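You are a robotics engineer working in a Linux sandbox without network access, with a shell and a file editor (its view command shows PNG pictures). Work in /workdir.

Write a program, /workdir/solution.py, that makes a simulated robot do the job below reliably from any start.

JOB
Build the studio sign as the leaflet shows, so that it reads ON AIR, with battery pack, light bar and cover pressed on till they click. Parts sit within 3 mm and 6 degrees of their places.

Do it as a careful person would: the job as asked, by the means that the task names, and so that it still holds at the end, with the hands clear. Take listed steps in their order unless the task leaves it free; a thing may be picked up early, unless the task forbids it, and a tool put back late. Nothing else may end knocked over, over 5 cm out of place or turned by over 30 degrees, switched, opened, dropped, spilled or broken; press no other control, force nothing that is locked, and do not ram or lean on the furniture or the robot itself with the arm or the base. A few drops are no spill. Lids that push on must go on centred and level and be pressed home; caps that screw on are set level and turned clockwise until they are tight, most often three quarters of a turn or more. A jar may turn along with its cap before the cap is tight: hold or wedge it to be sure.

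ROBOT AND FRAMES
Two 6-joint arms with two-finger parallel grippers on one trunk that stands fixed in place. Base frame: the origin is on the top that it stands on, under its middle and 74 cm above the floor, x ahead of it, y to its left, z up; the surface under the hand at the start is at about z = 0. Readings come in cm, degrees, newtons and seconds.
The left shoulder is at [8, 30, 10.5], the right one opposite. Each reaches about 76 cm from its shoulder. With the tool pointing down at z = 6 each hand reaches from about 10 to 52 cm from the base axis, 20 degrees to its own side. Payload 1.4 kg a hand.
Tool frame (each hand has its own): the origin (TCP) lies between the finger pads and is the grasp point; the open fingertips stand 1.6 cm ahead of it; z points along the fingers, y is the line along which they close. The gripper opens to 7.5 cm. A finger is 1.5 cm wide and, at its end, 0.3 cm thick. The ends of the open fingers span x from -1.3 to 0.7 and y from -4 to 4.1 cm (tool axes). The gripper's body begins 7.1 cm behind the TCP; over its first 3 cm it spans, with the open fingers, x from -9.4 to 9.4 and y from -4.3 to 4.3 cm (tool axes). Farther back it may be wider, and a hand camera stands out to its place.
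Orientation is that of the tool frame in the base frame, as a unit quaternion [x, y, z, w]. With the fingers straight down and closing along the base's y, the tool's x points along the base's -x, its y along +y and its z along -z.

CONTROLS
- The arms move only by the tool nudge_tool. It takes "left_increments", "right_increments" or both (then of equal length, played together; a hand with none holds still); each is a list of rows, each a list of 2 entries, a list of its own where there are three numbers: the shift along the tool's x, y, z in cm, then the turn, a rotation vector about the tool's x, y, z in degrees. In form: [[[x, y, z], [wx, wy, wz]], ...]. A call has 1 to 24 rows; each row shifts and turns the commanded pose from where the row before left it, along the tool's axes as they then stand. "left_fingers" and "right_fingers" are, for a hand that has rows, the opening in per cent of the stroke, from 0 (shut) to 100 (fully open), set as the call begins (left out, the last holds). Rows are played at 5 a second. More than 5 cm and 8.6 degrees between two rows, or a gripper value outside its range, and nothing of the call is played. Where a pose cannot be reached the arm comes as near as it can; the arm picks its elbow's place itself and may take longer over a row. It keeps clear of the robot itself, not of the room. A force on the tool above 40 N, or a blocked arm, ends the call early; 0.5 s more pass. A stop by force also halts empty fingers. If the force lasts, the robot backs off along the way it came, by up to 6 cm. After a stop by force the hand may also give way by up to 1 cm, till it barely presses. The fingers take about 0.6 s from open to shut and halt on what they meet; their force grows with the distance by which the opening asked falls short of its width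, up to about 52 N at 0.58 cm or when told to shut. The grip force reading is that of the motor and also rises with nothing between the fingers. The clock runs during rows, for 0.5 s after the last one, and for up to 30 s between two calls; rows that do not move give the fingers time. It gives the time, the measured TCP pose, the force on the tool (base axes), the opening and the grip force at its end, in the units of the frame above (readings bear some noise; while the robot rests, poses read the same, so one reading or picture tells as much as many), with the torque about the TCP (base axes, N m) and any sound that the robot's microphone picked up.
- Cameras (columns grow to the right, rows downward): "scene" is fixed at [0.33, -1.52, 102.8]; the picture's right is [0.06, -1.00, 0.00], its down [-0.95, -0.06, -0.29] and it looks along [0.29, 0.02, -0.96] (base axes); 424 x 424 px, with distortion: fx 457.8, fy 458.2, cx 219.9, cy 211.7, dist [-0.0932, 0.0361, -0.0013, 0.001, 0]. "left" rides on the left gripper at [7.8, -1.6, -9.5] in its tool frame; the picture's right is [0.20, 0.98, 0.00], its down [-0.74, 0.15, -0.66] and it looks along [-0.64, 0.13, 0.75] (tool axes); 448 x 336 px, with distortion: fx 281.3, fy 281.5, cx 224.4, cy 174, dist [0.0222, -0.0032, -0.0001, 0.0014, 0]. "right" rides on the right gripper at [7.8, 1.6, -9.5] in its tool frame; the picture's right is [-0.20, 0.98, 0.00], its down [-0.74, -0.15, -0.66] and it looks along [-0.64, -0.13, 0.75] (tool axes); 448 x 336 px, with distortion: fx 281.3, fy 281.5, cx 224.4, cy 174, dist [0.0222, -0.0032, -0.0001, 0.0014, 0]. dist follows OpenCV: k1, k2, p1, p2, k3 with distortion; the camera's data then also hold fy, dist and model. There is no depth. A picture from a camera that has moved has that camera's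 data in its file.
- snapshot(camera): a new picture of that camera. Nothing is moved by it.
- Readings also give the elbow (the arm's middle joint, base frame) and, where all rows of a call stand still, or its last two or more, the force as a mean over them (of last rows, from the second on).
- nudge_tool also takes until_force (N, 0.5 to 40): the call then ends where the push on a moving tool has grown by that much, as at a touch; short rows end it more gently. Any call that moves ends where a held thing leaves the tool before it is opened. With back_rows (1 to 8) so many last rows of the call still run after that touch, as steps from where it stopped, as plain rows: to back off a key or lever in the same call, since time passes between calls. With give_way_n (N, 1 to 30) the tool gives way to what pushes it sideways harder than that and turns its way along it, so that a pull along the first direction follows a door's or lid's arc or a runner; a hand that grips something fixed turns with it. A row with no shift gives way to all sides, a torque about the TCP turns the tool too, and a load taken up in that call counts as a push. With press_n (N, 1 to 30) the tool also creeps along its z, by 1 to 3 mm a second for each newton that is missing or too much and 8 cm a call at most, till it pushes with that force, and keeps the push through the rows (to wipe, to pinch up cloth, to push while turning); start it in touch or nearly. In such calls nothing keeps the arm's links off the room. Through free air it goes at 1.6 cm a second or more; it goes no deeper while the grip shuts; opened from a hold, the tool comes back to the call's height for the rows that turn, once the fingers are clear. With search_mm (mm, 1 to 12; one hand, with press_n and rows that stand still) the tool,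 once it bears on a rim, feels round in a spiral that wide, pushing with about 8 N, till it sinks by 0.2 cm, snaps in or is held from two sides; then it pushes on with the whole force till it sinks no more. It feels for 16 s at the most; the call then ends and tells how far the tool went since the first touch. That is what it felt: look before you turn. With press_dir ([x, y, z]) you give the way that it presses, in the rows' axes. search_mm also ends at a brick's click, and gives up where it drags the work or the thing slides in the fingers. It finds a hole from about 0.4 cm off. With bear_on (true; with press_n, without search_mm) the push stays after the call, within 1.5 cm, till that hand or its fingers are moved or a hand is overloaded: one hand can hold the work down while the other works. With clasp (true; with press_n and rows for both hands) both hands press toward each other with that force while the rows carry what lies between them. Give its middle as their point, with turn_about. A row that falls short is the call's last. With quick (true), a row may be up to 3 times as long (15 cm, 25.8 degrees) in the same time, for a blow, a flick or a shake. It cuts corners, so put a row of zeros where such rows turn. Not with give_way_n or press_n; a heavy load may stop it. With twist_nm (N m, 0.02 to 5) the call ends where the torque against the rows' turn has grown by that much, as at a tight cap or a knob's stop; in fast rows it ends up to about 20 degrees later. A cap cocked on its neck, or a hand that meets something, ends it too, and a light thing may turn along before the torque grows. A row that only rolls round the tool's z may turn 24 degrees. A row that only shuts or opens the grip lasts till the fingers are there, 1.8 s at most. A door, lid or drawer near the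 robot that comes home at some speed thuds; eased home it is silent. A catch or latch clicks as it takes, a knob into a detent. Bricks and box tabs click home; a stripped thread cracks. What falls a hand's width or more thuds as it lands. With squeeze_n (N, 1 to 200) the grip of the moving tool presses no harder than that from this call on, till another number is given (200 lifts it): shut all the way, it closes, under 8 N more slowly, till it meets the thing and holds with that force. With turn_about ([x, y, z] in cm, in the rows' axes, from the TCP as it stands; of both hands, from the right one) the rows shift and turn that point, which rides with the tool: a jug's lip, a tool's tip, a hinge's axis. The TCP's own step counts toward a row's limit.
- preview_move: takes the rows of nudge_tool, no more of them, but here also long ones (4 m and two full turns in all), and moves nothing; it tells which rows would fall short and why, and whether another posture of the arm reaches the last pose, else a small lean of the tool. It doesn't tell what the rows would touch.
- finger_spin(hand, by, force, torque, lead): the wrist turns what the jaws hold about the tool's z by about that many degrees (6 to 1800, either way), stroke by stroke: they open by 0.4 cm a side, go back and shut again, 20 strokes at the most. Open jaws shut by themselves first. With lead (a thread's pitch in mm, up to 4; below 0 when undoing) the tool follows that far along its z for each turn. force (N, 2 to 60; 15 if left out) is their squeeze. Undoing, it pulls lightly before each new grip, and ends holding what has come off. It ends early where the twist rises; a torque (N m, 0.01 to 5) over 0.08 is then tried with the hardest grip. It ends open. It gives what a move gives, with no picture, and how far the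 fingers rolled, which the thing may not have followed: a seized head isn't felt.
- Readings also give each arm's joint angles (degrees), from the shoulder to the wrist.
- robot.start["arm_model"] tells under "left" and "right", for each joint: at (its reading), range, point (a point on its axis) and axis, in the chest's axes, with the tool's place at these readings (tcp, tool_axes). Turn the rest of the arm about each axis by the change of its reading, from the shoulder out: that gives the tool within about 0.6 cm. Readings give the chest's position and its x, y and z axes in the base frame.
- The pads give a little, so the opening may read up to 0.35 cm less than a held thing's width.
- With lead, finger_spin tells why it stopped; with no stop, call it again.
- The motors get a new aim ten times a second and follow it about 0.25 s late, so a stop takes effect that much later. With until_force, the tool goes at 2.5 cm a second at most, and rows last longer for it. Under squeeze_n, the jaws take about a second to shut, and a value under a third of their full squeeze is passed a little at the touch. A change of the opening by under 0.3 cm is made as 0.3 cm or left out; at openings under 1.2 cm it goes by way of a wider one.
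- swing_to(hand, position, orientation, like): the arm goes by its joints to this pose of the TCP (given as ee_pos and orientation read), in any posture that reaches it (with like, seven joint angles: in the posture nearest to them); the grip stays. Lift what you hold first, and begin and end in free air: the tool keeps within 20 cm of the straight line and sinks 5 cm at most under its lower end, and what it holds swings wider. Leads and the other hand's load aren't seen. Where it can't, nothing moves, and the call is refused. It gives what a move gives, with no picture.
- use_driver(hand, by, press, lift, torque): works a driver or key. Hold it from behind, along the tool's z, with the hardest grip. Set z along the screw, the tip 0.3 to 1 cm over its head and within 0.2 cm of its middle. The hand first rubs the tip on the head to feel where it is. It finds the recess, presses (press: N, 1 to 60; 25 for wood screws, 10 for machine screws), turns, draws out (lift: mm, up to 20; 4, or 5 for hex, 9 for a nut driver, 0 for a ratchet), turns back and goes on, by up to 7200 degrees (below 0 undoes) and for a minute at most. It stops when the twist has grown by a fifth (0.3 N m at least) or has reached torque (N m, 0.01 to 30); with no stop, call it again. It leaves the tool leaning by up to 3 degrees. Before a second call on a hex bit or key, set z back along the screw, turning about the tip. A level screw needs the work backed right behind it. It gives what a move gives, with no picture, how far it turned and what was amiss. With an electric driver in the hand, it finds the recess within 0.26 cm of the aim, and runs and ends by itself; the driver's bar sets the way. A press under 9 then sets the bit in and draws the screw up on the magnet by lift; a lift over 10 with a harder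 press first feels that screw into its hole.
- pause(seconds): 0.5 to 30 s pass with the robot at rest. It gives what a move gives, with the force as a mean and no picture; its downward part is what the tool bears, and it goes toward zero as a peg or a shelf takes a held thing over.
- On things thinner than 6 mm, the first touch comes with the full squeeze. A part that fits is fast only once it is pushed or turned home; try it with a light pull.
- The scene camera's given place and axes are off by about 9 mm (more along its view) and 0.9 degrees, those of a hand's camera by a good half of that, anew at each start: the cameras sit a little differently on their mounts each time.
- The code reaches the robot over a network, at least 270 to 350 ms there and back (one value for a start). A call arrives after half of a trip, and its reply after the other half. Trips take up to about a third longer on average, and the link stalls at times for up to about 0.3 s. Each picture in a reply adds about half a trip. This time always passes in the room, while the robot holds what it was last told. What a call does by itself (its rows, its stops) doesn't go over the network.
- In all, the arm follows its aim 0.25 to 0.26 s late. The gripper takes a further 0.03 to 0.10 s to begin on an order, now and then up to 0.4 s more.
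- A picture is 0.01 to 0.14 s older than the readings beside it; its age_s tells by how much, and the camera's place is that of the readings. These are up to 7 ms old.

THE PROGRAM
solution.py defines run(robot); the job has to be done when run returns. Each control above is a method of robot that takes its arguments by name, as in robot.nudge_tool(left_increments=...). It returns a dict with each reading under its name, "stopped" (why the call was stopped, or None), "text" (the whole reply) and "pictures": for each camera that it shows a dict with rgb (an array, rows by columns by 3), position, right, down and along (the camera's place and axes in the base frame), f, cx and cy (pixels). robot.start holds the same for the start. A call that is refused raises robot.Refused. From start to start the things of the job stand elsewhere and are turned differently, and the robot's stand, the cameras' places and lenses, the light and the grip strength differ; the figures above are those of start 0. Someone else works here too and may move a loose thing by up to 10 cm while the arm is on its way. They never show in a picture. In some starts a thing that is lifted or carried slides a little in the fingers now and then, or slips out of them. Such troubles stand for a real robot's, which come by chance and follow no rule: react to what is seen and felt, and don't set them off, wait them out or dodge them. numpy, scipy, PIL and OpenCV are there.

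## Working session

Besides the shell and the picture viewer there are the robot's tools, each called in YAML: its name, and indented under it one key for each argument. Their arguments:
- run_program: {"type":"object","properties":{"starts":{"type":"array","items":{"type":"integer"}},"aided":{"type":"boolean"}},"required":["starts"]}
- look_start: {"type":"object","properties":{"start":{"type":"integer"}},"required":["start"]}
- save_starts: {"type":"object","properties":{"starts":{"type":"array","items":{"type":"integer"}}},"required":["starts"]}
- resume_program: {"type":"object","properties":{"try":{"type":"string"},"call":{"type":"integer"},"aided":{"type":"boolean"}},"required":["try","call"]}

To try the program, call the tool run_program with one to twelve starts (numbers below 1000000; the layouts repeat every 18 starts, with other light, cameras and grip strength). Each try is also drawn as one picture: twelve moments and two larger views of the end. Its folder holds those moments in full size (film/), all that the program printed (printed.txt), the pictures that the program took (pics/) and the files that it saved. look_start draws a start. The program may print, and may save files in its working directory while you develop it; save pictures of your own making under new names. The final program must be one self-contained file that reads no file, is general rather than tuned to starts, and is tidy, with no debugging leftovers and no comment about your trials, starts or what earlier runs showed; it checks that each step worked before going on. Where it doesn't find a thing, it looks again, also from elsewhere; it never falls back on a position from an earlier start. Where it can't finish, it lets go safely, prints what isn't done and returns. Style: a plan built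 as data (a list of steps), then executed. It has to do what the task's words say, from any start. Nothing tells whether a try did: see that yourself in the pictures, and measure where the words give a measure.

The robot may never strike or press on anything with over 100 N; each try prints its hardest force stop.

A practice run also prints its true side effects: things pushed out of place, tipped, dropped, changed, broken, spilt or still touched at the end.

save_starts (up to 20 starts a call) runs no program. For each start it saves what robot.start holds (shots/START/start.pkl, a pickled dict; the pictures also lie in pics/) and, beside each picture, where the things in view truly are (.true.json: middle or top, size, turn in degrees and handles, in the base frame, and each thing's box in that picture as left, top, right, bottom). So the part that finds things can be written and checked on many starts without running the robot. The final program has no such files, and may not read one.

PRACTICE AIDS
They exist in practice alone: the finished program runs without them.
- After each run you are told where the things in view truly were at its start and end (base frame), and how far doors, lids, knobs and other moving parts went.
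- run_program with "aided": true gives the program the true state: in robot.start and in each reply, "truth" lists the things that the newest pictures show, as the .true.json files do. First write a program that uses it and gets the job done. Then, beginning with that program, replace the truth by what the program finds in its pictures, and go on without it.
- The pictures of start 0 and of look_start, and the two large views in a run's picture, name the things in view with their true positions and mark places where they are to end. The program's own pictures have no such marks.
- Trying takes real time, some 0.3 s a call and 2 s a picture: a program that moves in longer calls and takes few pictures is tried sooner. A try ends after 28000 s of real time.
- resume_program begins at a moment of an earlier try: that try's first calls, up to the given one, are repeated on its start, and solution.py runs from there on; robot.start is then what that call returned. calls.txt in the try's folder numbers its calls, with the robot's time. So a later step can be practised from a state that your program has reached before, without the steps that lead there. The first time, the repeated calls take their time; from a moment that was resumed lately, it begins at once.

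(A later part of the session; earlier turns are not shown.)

```bash
cd /workdir; cat src/g_arm.py src/h_world.py
```

```text
# ---------------------------------------------------------------- arms

class Trouble(Exception):
    """Something did not go as planned; the step may be tried again."""


BACKLASH = np.array([0.175, 0.1, 0.05, 0.07, 0.14, 0.05])


class Calibration:
    """A Kalman filter over where the robot stands on the site and how far each joint is off its reading.

    Its state: the stand (x, y, turn), then for each arm six lasting offsets and six that fade as the arm moves.
    """

    LASTING = {"left": slice(3, 9), "right": slice(15, 21)}
    FADING = {"left": slice(9, 15), "right": slice(21, 27)}
    WANDER, FADE_TRAVEL = 0.3, 35.0
    MODEL_ERROR = np.diag([0.01, 0.01, 0.01, 0.03, 0.03, 0.03]) ** 2

    def __init__(self, stand):
        self.stand = stand
        self.state = np.zeros(27)
        self.covariance = np.diag([1.2, 1.2, 1.0] + ([1.6, 1.0, 1.0, 2.7, 2.5, 2.7] + [self.WANDER] * 6) * 2) ** 2

    def forget(self, side):
        self.covariance[self.LASTING[side], self.LASTING[side]] += np.eye(6)

    def base(self):
        return shift(*self.state[:2], 0) @ pose(rot(Z, self.state[2])) @ self.stand

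    def offsets(self, side):
        return self.state[self.LASTING[side]] + self.state[self.FADING[side]]

    def forward(self, side, q):
        T, chain = forward(side, q + self.offsets(side))
        return self.base() @ T, apply(self.base(), chain)

    def inverse(self, side, T):
        return inverse(side, inv(self.base()) @ T) - self.offsets(side)

    def moved(self, side, change):
        keep = np.ones(27)
        keep[self.FADING[side]] = math.exp(-np.linalg.norm(change * JOINT_LEVER) / self.FADE_TRAVEL)
        self.state *= keep
        self.covariance = self.covariance * np.outer(keep, keep) + np.diag((1 - keep ** 2) * self.WANDER ** 2)
        self.covariance[self.FADING[side], self.FADING[side]] += np.diag(np.minimum(np.abs(change), BACKLASH) ** 2 / 4)

    def jacobian(self, side, q, pivot):
        """The hand's twist about pivot for a change of the state."""
        J = np.zeros((6, 27))
        J[:2, :2] = np.eye(2)
        J[:, 2] = np.append(np.radians(np.cross(Z, pivot - (*self.state[:2], 0))), Z)
        T = self.forward(side, np.vstack([q, q + 0.01 * np.eye(6)]))[0]
        J[:, self.LASTING[side]] = J[:, self.FADING[side]] = np.column_stack(
            [untwist(A @ inv(T[0]), pivot) for A in T[1:]]) / 0.01
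        return J

    def uncertainty(self, side, q, pivot):
        J = self.jacobian(side, q, pivot)
        return J @ self.covariance @ J.T + self.MODEL_ERROR

    def learn(self, side, q, pivot, H, g):
        """Takes in normal equations for the hand's twist about pivot."""
        J = self.jacobian(side, q, pivot)
        expected = H + H @ self.uncertainty(side, q, pivot) @ H + 1e-3 * np.eye(6)
        self.covariance = self.covariance * np.clip(g @ np.linalg.solve(expected, g) / 15, 1, 6)
        soften = np.linalg.inv(np.eye(6) + H @ self.MODEL_ERROR)
        self.covariance = np.linalg.inv(np.linalg.inv(self.covariance) + J.T @ soften @ H @ J)
        self.state += self.covariance @ J.T @ soften @ g


STILL = [[0, 0, 0], [0, 0, 0]]
JOINT_STIFFNESS = np.array([1.4, 1.4, 1.4, 0.175, 0.175, 0.175])
JOINT_JITTER = np.array([0.08, 0.25, 0.2, 0.14, 0.14, 0.14])


def friction_band(q):
    return np.array([0.36, max(0.5, 0.031 * wrist_radius(q)), 1.0, 0.74, 0.76, 0.68])


class Arm:
    """One arm. Its joints stick until the command leads them by a certain band, so every move adds that lead."""

    def __init__(self, robot, side, calibration):
        self.robot, self.side, self.calibration = robot, side, calibration
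        self.mount = nominal_mount(side)
        self.part, self.hold, self.grasp, self.hitch = None, None, None, None
        self.clicked = False
        self.lead, self.heading, self.bias = np.zeros((3, 6))
        self.q = np.delete(robot.start[side + "_joint angles"], 2)
        self.read(robot.start)

    def band(self):
        return friction_band(self.q) + BACKLASH

    def drag(self, T):
        """The joints' friction (N) against lowering the tool from a pose."""
        above, below = self.joints(np.array([T, shift(0, 0, -0.1) @ T]))
        return 1000 * np.radians(np.abs(above - below)) @ (friction_band(above) * JOINT_STIFFNESS)

    def note(self, motors):
        """Takes in the motors' angles; the links follow them with some play."""
        q = np.clip(self.q, motors - BACKLASH, motors + BACKLASH)
        self.calibration.moved(self.side, q - self.q)
        self.lead = self.lead - (q - self.q)
        self.q = q

    def read(self, reply):
        self.reply = reply
        q = np.delete(reply[self.side + "_joint angles"], 2)
        T = pose(Rotation.from_quat(reply[self.side + "_orientation"]).as_matrix(), reply[self.side + "_ee_pos"])
        weight = np.array([4, 4, 4, 0.5, 0.5, 0.5])
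        A = weight[:, None] * joint_jacobian(self.side, q)
        miss = weight * untwist(T @ inv(forward(self.side, q)[0]), T[:3, 3])
        self.note(q + np.linalg.solve(A.T @ A + np.eye(6), A.T @ miss))
        self.opening = reply[self.side + "_opening"]

    def pose(self):
        return self.calibration.forward(self.side, self.q)[0]

    def joints(self, T):
        return self.calibration.inverse(self.side, T)

    def nudge(self, rows, opening=None, **options):
        if opening is not None:
            options[self.side + "_fingers"] = float(np.clip(100 * opening / STROKE, 0, 100))
        self.read(self.robot.nudge_tool(**{self.side + "_increments": rows}, **options))
        self.clicked = self.clicked or any(sound in str(self.reply.get("heard")) for sound in ("snap", "click"))
        if self.part is not None and ("left the tool" in (self.reply["stopped"] or "")
                                      or self.opening < self.grasp.width - min(0.8, 0.6 * self.grasp.width)):
            part, self.part = self.part, None
            part.lose(self.pose() @ self.hold)
            self.lead, self.heading = np.zeros(6), np.zeros(6)
            raise Trouble(f"the {part.name} slipped out of the {self.side} hand")
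        return self.reply

    def command(self, aims, **options):
        """Plays rows that take the joints' command through the aims; tells whether all of them were played."""
        dense = [self.q + self.lead]
        for aim in aims:
            distance, angle = gap(*forward(self.side, np.array([dense[-1], aim]))[0])
            dense += list(np.linspace(dense[-1], aim, 1 + max(1, math.ceil(max(distance / 4.7, angle / 8.2))))[1:])
        for batch in np.array_split(np.arange(1, len(dense)), math.ceil((len(dense) - 1) / 24)):
            T = forward(self.side, np.array(dense[batch[0] - 1:batch[-1] + 1]))[0]
            steps = [inv(A) @ B for A, B in zip(T, T[1:])]
            self.lead = self.lead + dense[batch[-1]] - dense[batch[0] - 1]
            reply = self.nudge([[S[:3, 3].tolist(), rotvec(S[:3, :3]).tolist()] for S in steps], **options)
            self.hitch = reply["stopped"] or ("out of reach" if "out of reach" in reply["text"] else None)
            if self.hitch:
                self.lead, self.heading = np.zeros(6), np.zeros(6)
                return False
        return True

    def follow(self, postures, touching=False, bias=None):
        """Takes the joints through the postures; a bias makes the tool bear on what it touches.

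        In free air, whatever lead remains is known to be the band.
        """
        aims, before, band = [], self.q + self.bias * (bias is not None), self.band()
        self.bias = np.zeros(6) if bias is None else bias
        for q in np.array(postures) + self.bias:
            self.heading = np.where(np.abs(q - before) > 0.01, np.sign(q - before), self.heading)
            aims.append(q + self.heading * band)
            before = q
        done = self.command(aims + aims[-1:])
        if not touching and bias is None:
            self.lead = self.heading * self.band()
        return done

    def sweep(self, corners, speed=3.2, **options):
        """Runs along a path in joint space, starting and ending gently."""
        line = np.vstack([self.q] + [joint_line(a, b, 0.5) for a, b in zip([self.q] + corners[1:], corners[1:])])
        T = forward(self.side, line)[0]
        cost = [max(d / speed, a / (2.1 * speed), 1e-6) for d, a in (gap(A, B) for A, B in zip(T, T[1:]))]
        clock = np.append(0, np.cumsum(cost))
        n = math.ceil(clock[-1] + 2.5)
        pace = np.minimum(np.minimum(np.arange(1, n + 1) / 2, np.arange(n, 0, -1) / 3.5), 1)
        ticks = np.cumsum(pace) / pace.sum() * clock[-1]
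        return self.follow(np.column_stack([np.interp(ticks, clock, joint) for joint in line.T]), **options)

    def slide(self, *goals, step=0.7, start=None, **options):
        """Takes the tool along straight lines."""
        tools = [self.pose() if start is None else start]
        for goal in goals:
            distance, angle = gap(tools[-1], goal)
            n = max(1, math.ceil(max(distance / step, angle / (4 * step))))
            tools += [blend(tools[-1], goal, (i + 1) / n) for i in range(n)]
        postures = self.joints(np.array(tools[1:]))
        if leeway(postures).min() < -2:
            raise Trouble("a straight move is out of reach")
        if not self.follow(postures, **options):
            raise Trouble(f"the {self.side} arm was stopped: {self.hitch}")

    def settle(self, goal, points, tolerance, tries=5):
        """Brings points (tool frame) to where the goal pose has them, moving as few joints as will do."""
        for attempt in range(tries + 1):
            T = self.calibration.forward(self.side, np.vstack([self.q, self.q + 0.01 * np.eye(6)]))[0]
            places = np.array([apply(A, points).ravel() for A in T])
            miss = apply(goal, points).ravel() - places[0]
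            error = np.linalg.norm(miss.reshape(-1, 3), axis=1).max()
            if error < tolerance or attempt == tries:
                return error
            J = (places[1:] - places[0]).T / 0.01
            options = []
            for used in lattice(*[(0, 1)] * 6)[1:]:
                change = np.linalg.lstsq(J * used, miss, rcond=None)[0] * used
                jitter = JOINT_JITTER * used * np.where(change * self.heading > 0, 0.6, 1)
                options.append((((miss - J @ change) ** 2).sum() + ((J * jitter) ** 2).sum(), change))
            self.follow([self.q + min(options, key=lambda option: option[0])[1]])

    def jacobian(self, point):
        return self.calibration.jacobian(self.side, self.q, apply(self.pose(), point))[:, Calibration.LASTING[self.side]]

    def bias_for(self, point, force):
        """The lead of the joints' command that makes a point (tool frame) bear with a force (N)."""
        return np.degrees(np.array(force) @ self.jacobian(point)[:3] / 100) / JOINT_STIFFNESS

    def push(self, point, forces):
        """Bears on what the tool touches at a point (tool frame) with each of the forces (N) in turn."""
        yielding = np.linalg.solve(self.jacobian(point), np.append(unit(np.sum(forces, 0)), (0, 0, 0)))
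        self.heading = np.zeros(6)
        leads = self.bias_for(point, forces) + np.clip(2 * yielding, -1, 1) * self.band()
        return self.command(np.clip(self.q + leads, JOINT_LOW - 2, JOINT_HIGH + 2))

    def relax(self):
        self.heading = np.zeros(6)
        self.command([self.q + self.lead / 2, self.q])

    def fingers(self, opening, **options):
        return self.nudge([STILL], opening, **options)

    def boxes(self, q=None):
        """The arm as obstacles."""
        T, chain = self.calibration.forward(self.side, self.q if q is None else q)
        return gripper_boxes(T, self.mount, self.opening) + link_boxes(chain)


# ---------------------------------------------------------------- the work space and travel through it

FIXTURES = ([box((-BOARD_HALF[0], -BOARD_HALF[1], -1), (*BOARD_HALF, BOARD_TOP)),
             box((PLINTH_X - PLINTH_HALF[0], -PLINTH_HALF[1], 0), (PLINTH_X + PLINTH_HALF[0], PLINTH_HALF[1], PLINTH_TOP))]
            + [box((-0.76, -0.99, 0), (0.76, 0.99, POST_TOP), shift(PANEL_X, s * 11.81, 0)) for s in (-1, 1)]
            + [box((-0.34, -0.34, 0), (0.34, 0.34, PIN_TOP), shift(PANEL_X, s * PIN_Y, 0)) for s in (-1, 1)]
            + [box((-1.21, -2.31, 0), (1.21, 2.31, SOCKET_TOP), shift(x, y, 0)) for x, y in SOCKETS]
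            + [box((x - 0.9, -19.6, 0), (x + 0.9, -17, 2.6)) for x in (-7.5, 7.5)]
            + [box((x - 0.6, -32.6, 0), (x + 0.6, -26.4, 1.4)) for x in (-9, 9)])
ROBOT_FIXTURES = ([box((-5.5, -5.5, 0), (5.5, 5.5, 1)), box((-4, -4, 0), (4, 4, 6)), box((-2.5, -2.5, 0), (2.5, 2.5, 120))]
                  + [box((2, y - 10.5, 0), (10, y + 10.5, 1)) for y in (-FOOT_Y, FOOT_Y)])
ABOVE_LOOSE_THINGS = 8.0


class World:
    """The arms, the parts and all that stands in the way, in the frame of the site."""

    def __init__(self, robot):
        self.calibration = Calibration(np.eye(4))
        self.arms = {side: Arm(robot, side, self.calibration) for side in SIDE}
        self.parts = {}
        self.surroundings = []

    def other(self, arm):
        return self.arms["left" if arm.side == "right" else "right"]

    def standing(self, skip=()):
        """The parts whose places are known and that no hand holds."""
        held = [arm.part for arm in self.arms.values()]
        return [part for part in self.parts.values() if part.pose is not None and part not in held and part not in skip]

    def obstacles(self, skip=()):
        base = self.calibration.base()
        return (FIXTURES + self.surroundings + [(base @ T, half) for T, half in ROBOT_FIXTURES]
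                + [(part.pose @ T, half) for part in self.standing(skip) for T, half in part.boxes])

    def rooted(self, arm):
        """What an arm leaves in the way even when it is parked, with the berth that the robot gives it."""
        return [(T, half + 1.2) for T, half in arm.boxes(PARKED)[7:10]]

    def balls(self, arm, postures, opening, load=None):
        """Centres and radii of the balls that fill the hand, its load (balls in the tool frame) and the arm."""
        T, chain = self.calibration.forward(arm.side, postures)
        hand = gripper_balls(arm.mount, opening)
        hand = hand if load is None else np.vstack([hand, load])
        links, radii = link_balls(chain)
        centres = hand[:, :3] @ T[:, :3, :3].transpose(0, 2, 1) + T[:, None, :3, 3]
        return np.concatenate([centres, links], 1), np.append(hand[:, 3], radii), T

    def own_clearance(self, arm, centres, radii):
        """The gap between a hand and its own arm's foot and upper arm."""
        hand, upper = centres[:, :-11], centres[:, -11:-8]
        foot = apply(self.calibration.base(), [(FOOT_X, SIDE[arm.side] * FOOT_Y, z) for z in (3, 9)])
        own = np.concatenate([upper, np.broadcast_to(foot, (len(centres), 2, 3))], 1)
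        return (np.linalg.norm(hand[:, :, None] - own[:, None], axis=3) - radii[:-11, None] - 6).min((1, 2))

    def room(self, arm, postures, opening, obstacles, load=None):
        centres, radii, _ = self.balls(arm, postures, opening, load)
        return np.minimum(clearance(centres, radii, obstacles, 6), self.own_clearance(arm, centres, radii))

    def margin(self, arm, q):
        spread = self.calibration.uncertainty(arm.side, q, self.calibration.forward(arm.side, q)[0][:3, 3])
        return 1.3 + 1.3 * math.sqrt(np.linalg.eigvalsh(spread[:3, :3])[-1])

    def load(self, arm):
        if arm.part is None:
            return None
        return carried(arm.hold, arm.part.balls)

    def route(self, arm, goal):
        """A path that keeps its distance and, but for its ends, stays above the loose things; None if there is none."""
        other = self.other(arm)
        obstacles, load = self.obstacles() + other.boxes(), self.load(arm)
        if other.part is not None:
            obstacles += [(other.pose() @ other.hold @ T, half) for T, half in other.part.boxes]
        margin = self.margin(arm, goal)

        def measure(postures):
            centres, radii, T = self.balls(arm, postures, arm.opening, load)
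            room = np.minimum(clearance(centres, radii, obstacles, margin + 0.1), self.own_clearance(arm, centres, radii))
            return room, (centres[..., 2] - radii).min(1), T[:, :3, 3]

        ends = np.array([arm.q, goal])
        end_room, end_low, end_place = measure(ends)

        def is_free(postures):
            room, low, place = measure(postures)
            away = np.linalg.norm((postures[:, None] - ends) * JOINT_LEVER, axis=2)
            aside = np.linalg.norm((place[:, None] - end_place)[..., :2], axis=2)
            return ((leeway(postures) >= min(2, leeway(ends).min() - 1))
                    & (room >= np.minimum(margin, (end_room - 0.15 + 0.15 * away).min(1)))
                    & (low >= np.minimum(ABOVE_LOOSE_THINGS, (end_low - 1.5 + 0.7 * aside).min(1))))

        return find_path(arm.q, goal, is_free)

    def way(self, arm, goal, make_way=True):
        """A path to a posture, or None; the other arm makes way if it must and may."""
        if leeway(goal) < -2:
            return None
        other = self.other(arm)
        may_move = make_way and np.abs(other.q - PARKED).max() > 5
        centres, radii, _ = self.balls(arm, goal[None], arm.opening, self.load(arm))
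        crowded = may_move and clearance(centres, radii, other.boxes(), table=-math.inf)[0] < 4
        path = None if crowded else self.route(arm, goal)
        if path is None and may_move:
            self.travel(other, PARKED, False)
            path = self.route(arm, goal)
        return path

    def go_along(self, arm, path):
        if not arm.sweep(path, 3.4 if arm.part is None else 2.6):
            raise Trouble(f"the {arm.side} arm was stopped on its way: {arm.hitch}")

    def travel(self, arm, goal, make_way=True):
        path = self.way(arm, goal, make_way)
        if path is None:
            raise Trouble(f"no free way for the {arm.side} arm")
        self.go_along(arm, path)


PARKED = np.array([-80.0, -18, 96, 78, 90, 0])
```

```bash
cd /workdir; cat src/i_eyes.py src/j_plan.py
```

```text
# ---------------------------------------------------------------- looking

def corners(obstacle):
    T, half = obstacle
    return apply(T, lattice(*[(-h, h) for h in half]))


def blueness(rgb):
    r, g, b = np.moveaxis(rgb, -1, 0)
    return np.clip((np.minimum(b - r, 2 * (g - r)) / (r + g + b + 10) - 0.03) / 0.04, -1, 1)


def find_board(view):
    """The board's pose in the frame of the view, from its colour; None if nothing like it is seen."""
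    xs, ys = np.arange(-5, 80, 0.5), np.arange(-85, 85, 0.5)
    pixels = view.project(lattice(xs, ys, [BOARD_TOP])).reshape(len(xs), len(ys), 2)
    top_view = (view.lookup(blueness(view.rgb), pixels) * view.lookup(view.free, pixels)).astype(np.float32)
    best = (1500, None)
    for turn in range(-20, 21, 2):
        local = lattice(np.arange(-22, 22.1, 0.5), np.arange(-42, 42.1, 0.5), [0]) @ rot(Z, turn)
        beyond = (np.abs(local[:, :2]) - BOARD_HALF).max(1)
        plinth = (np.abs(local[:, :2] - (PLINTH_X, 0)) < PLINTH_HALF).all(1)
        template = np.where(plinth, -1, np.where(beyond < 0, 1, -1.0 * (beyond < 3))).reshape(89, 169)
        match = cv2.matchTemplate(top_view, template.astype(np.float32), cv2.TM_CCORR)
        i, j = np.unravel_index(match.argmax(), match.shape)
        if match[i, j] > best[0]:
            best = (match[i, j], pose(rot(Z, turn), (xs[i] + 22, ys[j] + 42, 0)))
    return best[1]


def tool_orientations():
    return np.array([rot(Z, turn) @ rot(Y, pitch) @ rot(X, roll) @ DOWN
                     for turn in range(0, 360, 15) for pitch in range(-42, 43, 12) for roll in range(-40, 41, 20)])


ORIENTATIONS = tool_orientations()
SURPRISE = np.diag([0.2, 0.2, 0.2, 0.25, 0.25, 0.25]) ** 2


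class Eyes:
    """Takes pictures, ties them to the site and finds places to look from."""

    def __init__(self, robot, world):
        self.robot, self.world = robot, world
        self.scene_pose = None

    def occluders(self, skip=()):
        return [(SITE, np.eye(4))] + [(part.shape, part.pose) for part in self.world.standing(skip)] + [
            (arm.part.shape, arm.pose() @ arm.hold) for arm in self.world.arms.values()
            if arm.part is not None and arm.part not in skip]

    def hide_arms(self, view, arms, grow):
        for arm in arms:
            boxes = arm.boxes()
            hulls = [apply(arm.pose(), hull) for hull in finger_hulls(arm.opening)]
            view.free = view.free & ~cover(view, hulls + [corners(b) for b in boxes[:4] + boxes[7:]], grow)

    def match_site(self, view, pivot, covariance):
        others = self.occluders()[1:]
        return match_edges(lambda motion: edge_samples([view], SITE, np.eye(4), [(shape, motion @ T) for shape, T in others],
                                                       motion), pivot, covariance)

    def find_site(self):
        """Finds the board in the scene picture, and from it where the robot stands."""
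        view = View(self.robot.snapshot(camera="scene")["pictures"]["scene"])
        self.hide_arms(view, self.world.arms.values(), 4)
        board = find_board(view)
        if board is None:
            raise Trouble("the work board is not to be seen")
        given = view.T
        view.T = inv(board) @ given
        motion, _, fit = self.match_site(view, np.zeros(3), np.diag([1, 1, 0.7, 0.7, 0.7, 1.5]) ** 2)
        view.T = inv(motion) @ view.T
        if fit.mean() < 0.3:
            raise Trouble("the work board is not clearly seen")
        self.scene_pose = view.T
        board = given @ inv(view.T)
        ray = board[:3, 3] - given[:3, 3]
        middle = given[:3, 3] - ray * given[2, 3] / ray[2]
        self.world.calibration.stand = inv(pose(rot(Z, rotvec(board[:3, :3])[2]), middle))
        return view

    def scene(self):
        view = View(self.robot.snapshot(camera="scene")["pictures"]["scene"])
        view.T = self.scene_pose
        self.hide_arms(view, self.world.arms.values(), 2)
        return view

    def calibrate_mount(self, arm):
        shots = []
        for opening in (4.5, 2.0, STROKE):
            arm.fingers(opening)
            shots.append((View(self.robot.snapshot(camera=arm.side)["pictures"][arm.side]), arm.opening))
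        arm.mount, fit = fit_mount(arm.side, shots)
        return fit

    def look(self, arm):
        """A picture of the arm's camera, placed by the edges of the site, which also calibrates the arm."""
        view = View(self.robot.snapshot(camera=arm.side)["pictures"][arm.side])
        arm.note(inverse(arm.side, view.T @ inv(nominal_mount(arm.side))))
        view.arm = arm
        view.T = arm.pose() @ arm.mount
        view.free = view.frame & ~gripper_mask(view, arm.mount, arm.opening)
        self.hide_arms(view, [self.world.other(arm)], 2)
        self.register(view)
        return view

    def register(self, view):
        """Learns from the site's edges in a view where its arm really is. A poor match calls for a wider search."""
        arm, calibration = view.arm, self.world.calibration
        pivot, doubt = arm.pose()[:3, 3], calibration.uncertainty(arm.side, arm.q, arm.pose()[:3, 3])
        spread = doubt + SURPRISE
        motion, samples, fit = self.match_site(view, pivot, spread)
        view.fit = 0
        if len(fit) > 250 and fit.mean() < 0.6:
            wider = self.match_site(view, pivot, spread + 25 * SURPRISE)
            if wider[2].mean() > max(0.62, fit.mean() + 0.1):
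                motion, samples, fit = wider
                spread = spread + 25 * SURPRISE
                calibration.forget(arm.side)
        if len(fit) < 20 or fit.mean() < (0.45 if np.trace(doubt[:3, :3]) < 1 else 0.62):
            return
        _, points, tangents = samples[0]
        axis = np.abs(tangents).argmax(1)
        sound = np.array([fit[axis == k].sum() > 3 + 0.33 * (axis == k).sum() for k in range(3)])[axis]
        if sound.sum() >= max(15, len(sound) / 2):
            _, H, g, _ = fit_motion([(view, points[sound], tangents[sound])], pivot, spread, (2, 2), motion)
            calibration.learn(arm.side, arm.q, pivot, H, -g)
            view.T, view.fit = arm.pose() @ arm.mount, fit.mean()

    def fit_part(self, part, place, views, covariance):
        """The pose near place that best suits the views, and how well it does (0 to 1)."""
        others = self.occluders([part])
        motion, _, fit = match_edges(lambda motion: edge_samples(views, part.shape, place, others, motion),
                                     apply(place, part.middle), covariance)
        return motion @ place, fit.mean()

    def measure_held(self, arm, views, slack):
        """Corrects where the part sits in the hand; slack is how far (cm) it may have slid between the pads."""
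        tool, hold = arm.pose(), arm.grasp.between_pads(arm.hold)
        lever = apply(hold, arm.part.middle) - (0, 0, 0.5)
        spread = np.diag([slack, 0.04, slack, 0.5, 1 + 8 * slack, 0.5]) ** 2
        J = np.kron(np.eye(2), tool[:3, :3]) @ np.block([[np.eye(3), np.radians(np.cross(np.eye(3), lever)).T],
                                                         [np.zeros((3, 3)), np.eye(3)]])
        place, fit = self.fit_part(arm.part, tool @ hold, views, J @ spread @ J.T)
        if fit > 0.3:
            arm.hold = inv(tool) @ place
        return fit

    def in_sight(self, eye, points, skip=(), screens=()):
        """The share of the points that nothing known hides from the eye."""
        hidden = screened(list(screens) + self.world.surroundings, points, eye)
        for shape, T in self.occluders(skip):
            hidden |= shape.hides(T, points, eye)
        return 1 - hidden.mean()

    def vantages(self, arms, points, distance, dislike, skip=(), keep_clear=()):
        """Arms and postures that show the points, the best first; dislike rates lines of sight (unit vectors, n by 3)."""
        target, obstacles, found = np.mean(points, 0), self.world.obstacles() + list(keep_clear), []
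        for arm in arms:
            costs, postures = [], []
            for scale, column, row in lattice((0.75, 1, 1.25, 1.6, 2.1), (-0.2, 0, 0.2), (-0.18, -0.38)):
                sight = ORIENTATIONS @ arm.mount[:3, :3] @ unit((column, row, 1))
                T = np.tile(np.eye(4), (len(sight), 1, 1))
                T[:, :3, :3] = ORIENTATIONS
                T[:, :3, 3] = target - scale * distance * sight - ORIENTATIONS @ arm.mount[:3, 3]
                q = arm.joints(T)
                usable = (leeway(q) > 3) & (T[:, 2, 3] > ABOVE_LOOSE_THINGS + 1.6)
                local = ((points - T[:, None, :3, 3]) @ ORIENTATIONS - arm.mount[:3, 3]) @ arm.mount[:3, :3]
                u, v = local[..., 0] / local[..., 2], local[..., 1] / local[..., 2]
                framed = (np.abs(u) < 0.72) & (v > -0.56) & ((v < -0.06) | (np.abs(u) < 0.15) & (v < 0.3))
                cost = (dislike(sight) + 2.5 * abs(math.log(scale)) + 2 * abs(column) + 4 * (1 - framed.mean(1))
                        + np.linalg.norm((q - arm.q) * JOINT_LEVER, axis=1) / 80)
                costs.append(cost[usable])
                postures.append(q[usable])
            costs, postures = np.concatenate(costs), np.vstack(postures)
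            mine = []
            for batch in np.array_split(np.argsort(costs), 1 + len(costs) // 200):
                if not len(batch) or len(mine) >= 12 and costs[batch[0]] > sorted(c for c, _, _ in mine)[4] or len(mine) > 80:
                    break
                centres, radii, T = self.world.balls(arm, postures[batch], arm.opening)
                room = self.world.room(arm, postures[batch], arm.opening, obstacles)
                for k in np.flatnonzero(((centres[..., 2] - radii).min(1) > ABOVE_LOOSE_THINGS)
                                        & (room > self.world.margin(arm, postures[batch[0]]) + 0.3)):
                    q = postures[batch[k]]
                    if all(np.abs(q - other).max() > 10 for _, _, other in mine):
                        seen = self.in_sight(apply(T[k], arm.mount[:3, 3]), points, skip, keep_clear)
                        mine.append((costs[batch[k]] + 6 * (1 - seen), arm, q))
            found += mine
        return [(arm, q) for _, arm, q in sorted(found, key=lambda option: option[0])]

    def go_to_see(self, arms, points, distance, dislike, skip=(), keep_clear=()):
        """Takes one of the arms to where it sees the points well; None if none can get there."""
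        tried = []
        for arm, q in self.vantages(arms, points, distance, dislike, skip, keep_clear):
            if len(tried) < 4 and all(other is not arm or np.abs(q - before).max() > 20 for other, before in tried):
                tried.append((arm, q))
                path = self.world.way(arm, q, not keep_clear)
                if path:
                    self.world.go_along(arm, path)
                    return arm
        return None


# ---------------------------------------------------------------- choosing hands and grasps

LIFT, RELEASE_GAP = 3.0, 1.0
APPROACH_GAP = 2.4
PICK_STYLES = ((APPROACH_GAP, 0, 0), (1.3, 0, 1.5), (1.3, 6, 5), (1.3, -6, 5), (1.1, 12, 10), (1.1, -12, 10))
MEETING_TURNS = Rotation.random(1500, random_state=1).as_matrix()
MEETING_PLACES = lattice((24, 31), (-9, 0, 9), (21, 28))


def stand_off(part, grasp):
    """How far the hand goes back from a grasp until its fingertips are well clear of the part."""
    return apply(inv(grasp.T), part.shape.corners)[:, 2].min().clip(-4.5, 0) * -1 + 3.6


class Option:
    """One way of doing a move, with its cost."""

    def __init__(self, cost, arm, grasp, **details):
        self.cost, self.arm, self.grasp = cost, arm, grasp
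        self.__dict__.update(details)


def cheapest(options):
    return min(options, key=lambda option: option.cost, default=None)


class Planner:
    """Works out which hand takes a part, how, and whether it must be set down or handed over on its way."""

    def __init__(self, world):
        self.world = world
        self.rooted = None

    def strain(self, arm, tools):
        """A cost for each run of tool poses (..., k, 4, 4); infinite where one is out of reach."""
        spare = leeway(arm.joints(tools)).min(-1)
        return np.where(spare > 2, 12 / np.maximum(spare, 2), np.inf)

    def tightness(self, arm, tools, opening, obstacles):
        """A cost for poses that lead away from a part, the first of them at the part; infinite where one collides."""
        centres, radii, _ = self.world.balls(arm, arm.joints(tools), opening)
        radii = radii + 0.4 * (radii > 1.5)
        obstacles = obstacles + self.rooted[self.world.other(arm).side]
        room = np.minimum(clearance(centres, radii, obstacles, 2), self.world.own_clearance(arm, centres, radii))
        return math.inf if room.min() < 0.1 or room[-1] < 0.4 else 1.2 / (room[1:].min() + 0.15)

    def ways_in(self, part, grasp, place, lean=np.eye(4)):
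        back = stand_off(part, grasp)
        return np.array([place @ grasp.T @ lean @ shift(0, 0, -d) for d in (0, 1, (1 + back) / 2, back)])

    def pick(self, arm, part, grasp, place, obstacles, styles=PICK_STYLES):
        """The grasp as an option, with a narrower opening or a sideways lean if the room calls for it."""
        if (place @ grasp.T)[2, 2] > -0.3:
            return None
        best = None
        for extra, angle, penalty in styles:
            if best and grasp.cost + penalty > best.cost:
                break
            opening = min(STROKE, grasp.width + extra)
            lean = turn_at(rot(X, angle), FINGERTIP) @ shift(0, 0, -opening / 2 * math.sin(math.radians(abs(angle))))
            tools = self.ways_in(part, grasp, place, lean)
            cost = grasp.cost + penalty + self.strain(arm, np.vstack([tools, [shift(0, 0, LIFT) @ tools[0]]]))
            if np.isfinite(cost):
                cost += self.tightness(arm, tools, opening, obstacles)
            if cost < (best.cost if best else math.inf):
                best = Option(cost, arm, grasp, opening=opening, lean=lean)
        return best

    def put(self, arm, part, grasp, place, rise, obstacles):
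        """The cost of lowering the part onto a place from rise above it, letting go and drawing back."""
        down = np.array([shift(0, 0, h) @ place @ grasp.T for h in (0, 1, rise / 2, rise)])
        away = self.ways_in(part, grasp, place)
        cost = grasp.cost + self.strain(arm, np.vstack([down, away]))
        if np.isfinite(cost):
            cost += max(0, arm.drag(down[-1]) - 8) / 2
        for tools, opening in ((away, grasp.width + RELEASE_GAP), (down, grasp.width)):
            if np.isfinite(cost):
                cost += self.tightness(arm, tools, opening, obstacles) / 2
        return cost

    def survey(self):
        self.rooted = {side: self.world.rooted(arm) for side, arm in self.world.arms.items()}

    def picks(self, part, place):
        self.survey()
        obstacles = self.world.obstacles([part])
        found = [self.pick(arm, part, grasp, place, obstacles) for arm in self.world.arms.values() for grasp in part.grasps]
        return [option for option in found if option]

    def seatings(self, part, holds=None):
        obstacles = self.world.obstacles([part])
        holds = holds or [(arm, grasp) for arm in self.world.arms.values() for grasp in part.grasps]
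        found = [cheapest(Option(self.put(arm, part, grasp, seat, part.depth + 2, obstacles) + 1.5 * grasp.cost,
                                 arm, grasp, seat=seat) for seat in part.seats)
                 for arm, grasp in holds if grasp.T[2, 2] < -0.3]
        return [option for option in found if np.isfinite(option.cost)]

    def spots(self, part, attitude):
        """Free places on the board or the table for the part, turned about the vertical from an attitude."""
        resting = pose(attitude) @ shift(-part.middle)
        resting[2, 3] -= apply(resting, part.shape.corners)[:, 2].min()
        reach = np.linalg.norm(apply(resting, part.shape.corners)[:, :2], axis=1).max()
        points = lattice(np.arange(-24, 12, 2.5), np.arange(-32, 33, 2.5))
        beyond = (np.abs(points) - BOARD_HALF).max(1)
        points = np.column_stack([points, np.where(beyond < 0, BOARD_TOP, 0)])[np.abs(beyond) > min(reach, 3.5) + 0.7]
        turns = np.array([pose(rot(Z, turn)) for turn in range(0, 360, 20)])
        places = np.array([shift(point) @ turns for point in points]).reshape(-1, 4, 4)
        feeler = np.unique(np.round(apply(resting, part.balls[:, :3]) * (1, 1, 0) / 1.5) * 1.5, axis=0) + (0, 0, 2.4)
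        centres = feeler @ places[:, :3, :3].transpose(0, 2, 1) + places[:, None, :3, 3]
        obstacles = [b for b in self.world.obstacles([part]) if b is not FIXTURES[0]]
        return places[clearance(centres, np.full(len(feeler), 2.3), obstacles) > 0] @ resting

    def relay(self, part, firsts, lasts, attitude=np.eye(3)):
        """The best of the first holds for setting the part down so that one of the last holds can take it up."""
        places, obstacles = self.spots(part, attitude), self.world.obstacles([part])
        firsts, lasts = [sorted((o for o in options if attitude[2] @ o.grasp.T[:3, 2] < -0.3), key=lambda o: o.cost)[:14]
                         for options in (firsts, lasts)]
        if not (len(places) and firsts and lasts):
            return None
        tables = [np.array([o.cost + self.strain(o.arm, (places @ o.grasp.T @ shift(0, 0, -2))[:, None]) for o in options])
                  for options in (firsts, lasts)]
        hope = tables[0].min(0) + tables[1].min(0)
        best = None
        for k in np.argsort(hope)[:60]:
            if not hope[k] < (best.cost - 1.5 if best else math.inf):
                break
            first = cheapest(Option(firsts[i].cost + self.put(firsts[i].arm, part, firsts[i].grasp, places[k], LIFT, obstacles),
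                                    firsts[i].arm, firsts[i].grasp) for i in np.argsort(tables[0][:, k])[:3])
            onward = [(lasts[i].cost, self.pick(lasts[i].arm, part, lasts[i].grasp, places[k], obstacles, PICK_STYLES[:1]))
                      for i in np.argsort(tables[1][:, k])[:3]]
            cost = first.cost + min([c + option.cost for c, option in onward if option], default=math.inf)
            if cost < (best.cost if best else math.inf):
                best = Option(cost, first.arm, first.grasp, move="set down", place=places[k])
        return best

    def hand_gap(self, part, giver, taker):
        """The least gap between two hands on one part, while the one comes and the other leaves."""
        def hand(option, extra, back):
            return carried(option.grasp.T @ shift(0, 0, -back), gripper_balls(option.arm.mount, option.grasp.width + extra))

        holding, taking = hand(giver, 0, 0), hand(taker, 0, 0)
        return min([ball_gap(holding, hand(taker, APPROACH_GAP, back)) for back in (0, 2.5)]
                   + [ball_gap(taking, hand(giver, RELEASE_GAP, back)) for back in (0, 2.5)])

    def meeting(self, part, giver, taker, places, hope, obstacles):
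        """The first of the places where both arms are clear of each other and of the room."""
        for k in np.argsort(hope)[:25]:
            if np.isinf(hope[k]):
                break
            tools = [self.ways_in(part, o.grasp, places[k])[[0, -1]] for o in (giver, taker)]
            if np.isinf(self.strain(giver.arm, tools[0]) + self.strain(taker.arm, tools[1])):
                continue
            postures = [o.arm.joints(T) for o, T in zip((giver, taker), tools)]
            links = [link_boxes(self.world.calibration.forward(o.arm.side, q[0])[1]) for o, q in zip((giver, taker), postures)]
            if all(self.world.room(o.arm, q, o.grasp.width + 2, obstacles + other).min() > 2.5
                   for o, q, other in zip((giver, taker), postures, links[::-1])):
                return k
        return None

    def hand_over(self, part, givers, takers):
        """The best pair of holds, and a place in the air where the part can go from the one to the other."""
        places = np.tile(np.eye(4), (len(MEETING_PLACES), len(MEETING_TURNS), 1, 1))
        places[..., :3, :3] = MEETING_TURNS
        places[..., :3, 3] = MEETING_PLACES[:, None] - MEETING_TURNS @ part.middle
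        places = (self.world.calibration.base() @ places).reshape(-1, 4, 4)
        obstacles, tables, best = self.world.obstacles([part]), {}, None

        def table(option):
            if option not in tables:
                tools = places @ option.grasp.T
                tables[option] = self.strain(option.arm, tools[:, None]) + 2 * (1 + tools[:, 2, 2]) ** 2
            return tables[option]

        pairs = sorted(((a.cost + b.cost, a, b) for a in givers for b in takers if a.arm is not b.arm), key=lambda p: p[0])
        for cost, giver, taker in pairs[:1500]:
            if best and cost + 3 > best.cost:
                break
            between = self.hand_gap(part, giver, taker)
            if between > 0.5:
                hope = table(giver) + table(taker)
                cost += 2 / between
                if cost + hope.min() < (best.cost if best else math.inf):
                    k = self.meeting(part, giver, taker, places, hope, obstacles)
                    if k is not None and cost + hope[k] < (best.cost if best else math.inf):
                        best = Option(cost + hope[k], giver.arm, giver.grasp, move="hand over", place=places[k], taker=taker)
        return best

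    def onward_holds(self, part, seatings):
        """All holds from which one more transfer should lead to a hold for seating."""
        found = []
        for arm in self.world.arms.values():
            takers = sorted((s for s in seatings if s.arm is not arm), key=lambda s: s.cost)[:6]
            for grasp in part.grasps:
                option = Option(grasp.cost + 4, arm, grasp)
                hand = carried(grasp.T, gripper_balls(arm.mount, grasp.width + RELEASE_GAP))
                if (grasp.T[2, 2] < -0.6 and (hand[:, 2] - hand[:, 3]).min() > 0.2
                        or any(self.hand_gap(part, option, taker) > 0.6 for taker in takers)):
                    found.append(option)
        return found

    def next_move(self, part, holds):
        """Of the holds that the part may be in, the best, with what to do next: seat, set down or hand over."""
        self.survey()
        seatings = self.seatings(part)
        options = [Option(hold.cost + s.cost, s.arm, s.grasp, move="seat", seat=s.seat) for hold in holds
                   for s in ([s for s in seatings if (s.arm, s.grasp) == (hold.arm, hold.grasp)]
                             if hold.grasp in part.grasps else self.seatings(part, [(hold.arm, hold.grasp)]))]

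        def consider(search, effort, lasts, *more):
            if holds and lasts and (cheapest(holds).cost + cheapest(lasts).cost + effort + 2
                                    < min([option.cost for option in options], default=math.inf)):
                option = search(part, holds, lasts, *more)
                if option:
                    option.cost += effort
                    options.append(option)

        consider(self.relay, 4, seatings)
        consider(self.hand_over, 3, seatings)
        if not options:
            onward = self.onward_holds(part, seatings)
            sides = [np.eye(3)] + [rot(axis, angle) for axis in (X, Y) for angle in (-90, 90)]
            consider(self.relay, 4, onward, max(sides, key=lambda R: R[2] @ part.pose[2, :3]))
            consider(self.hand_over, 3, onward)
        if not options:
            raise Trouble(f"no way to take the {part.name} to its place")
        return cheapest(options)
```

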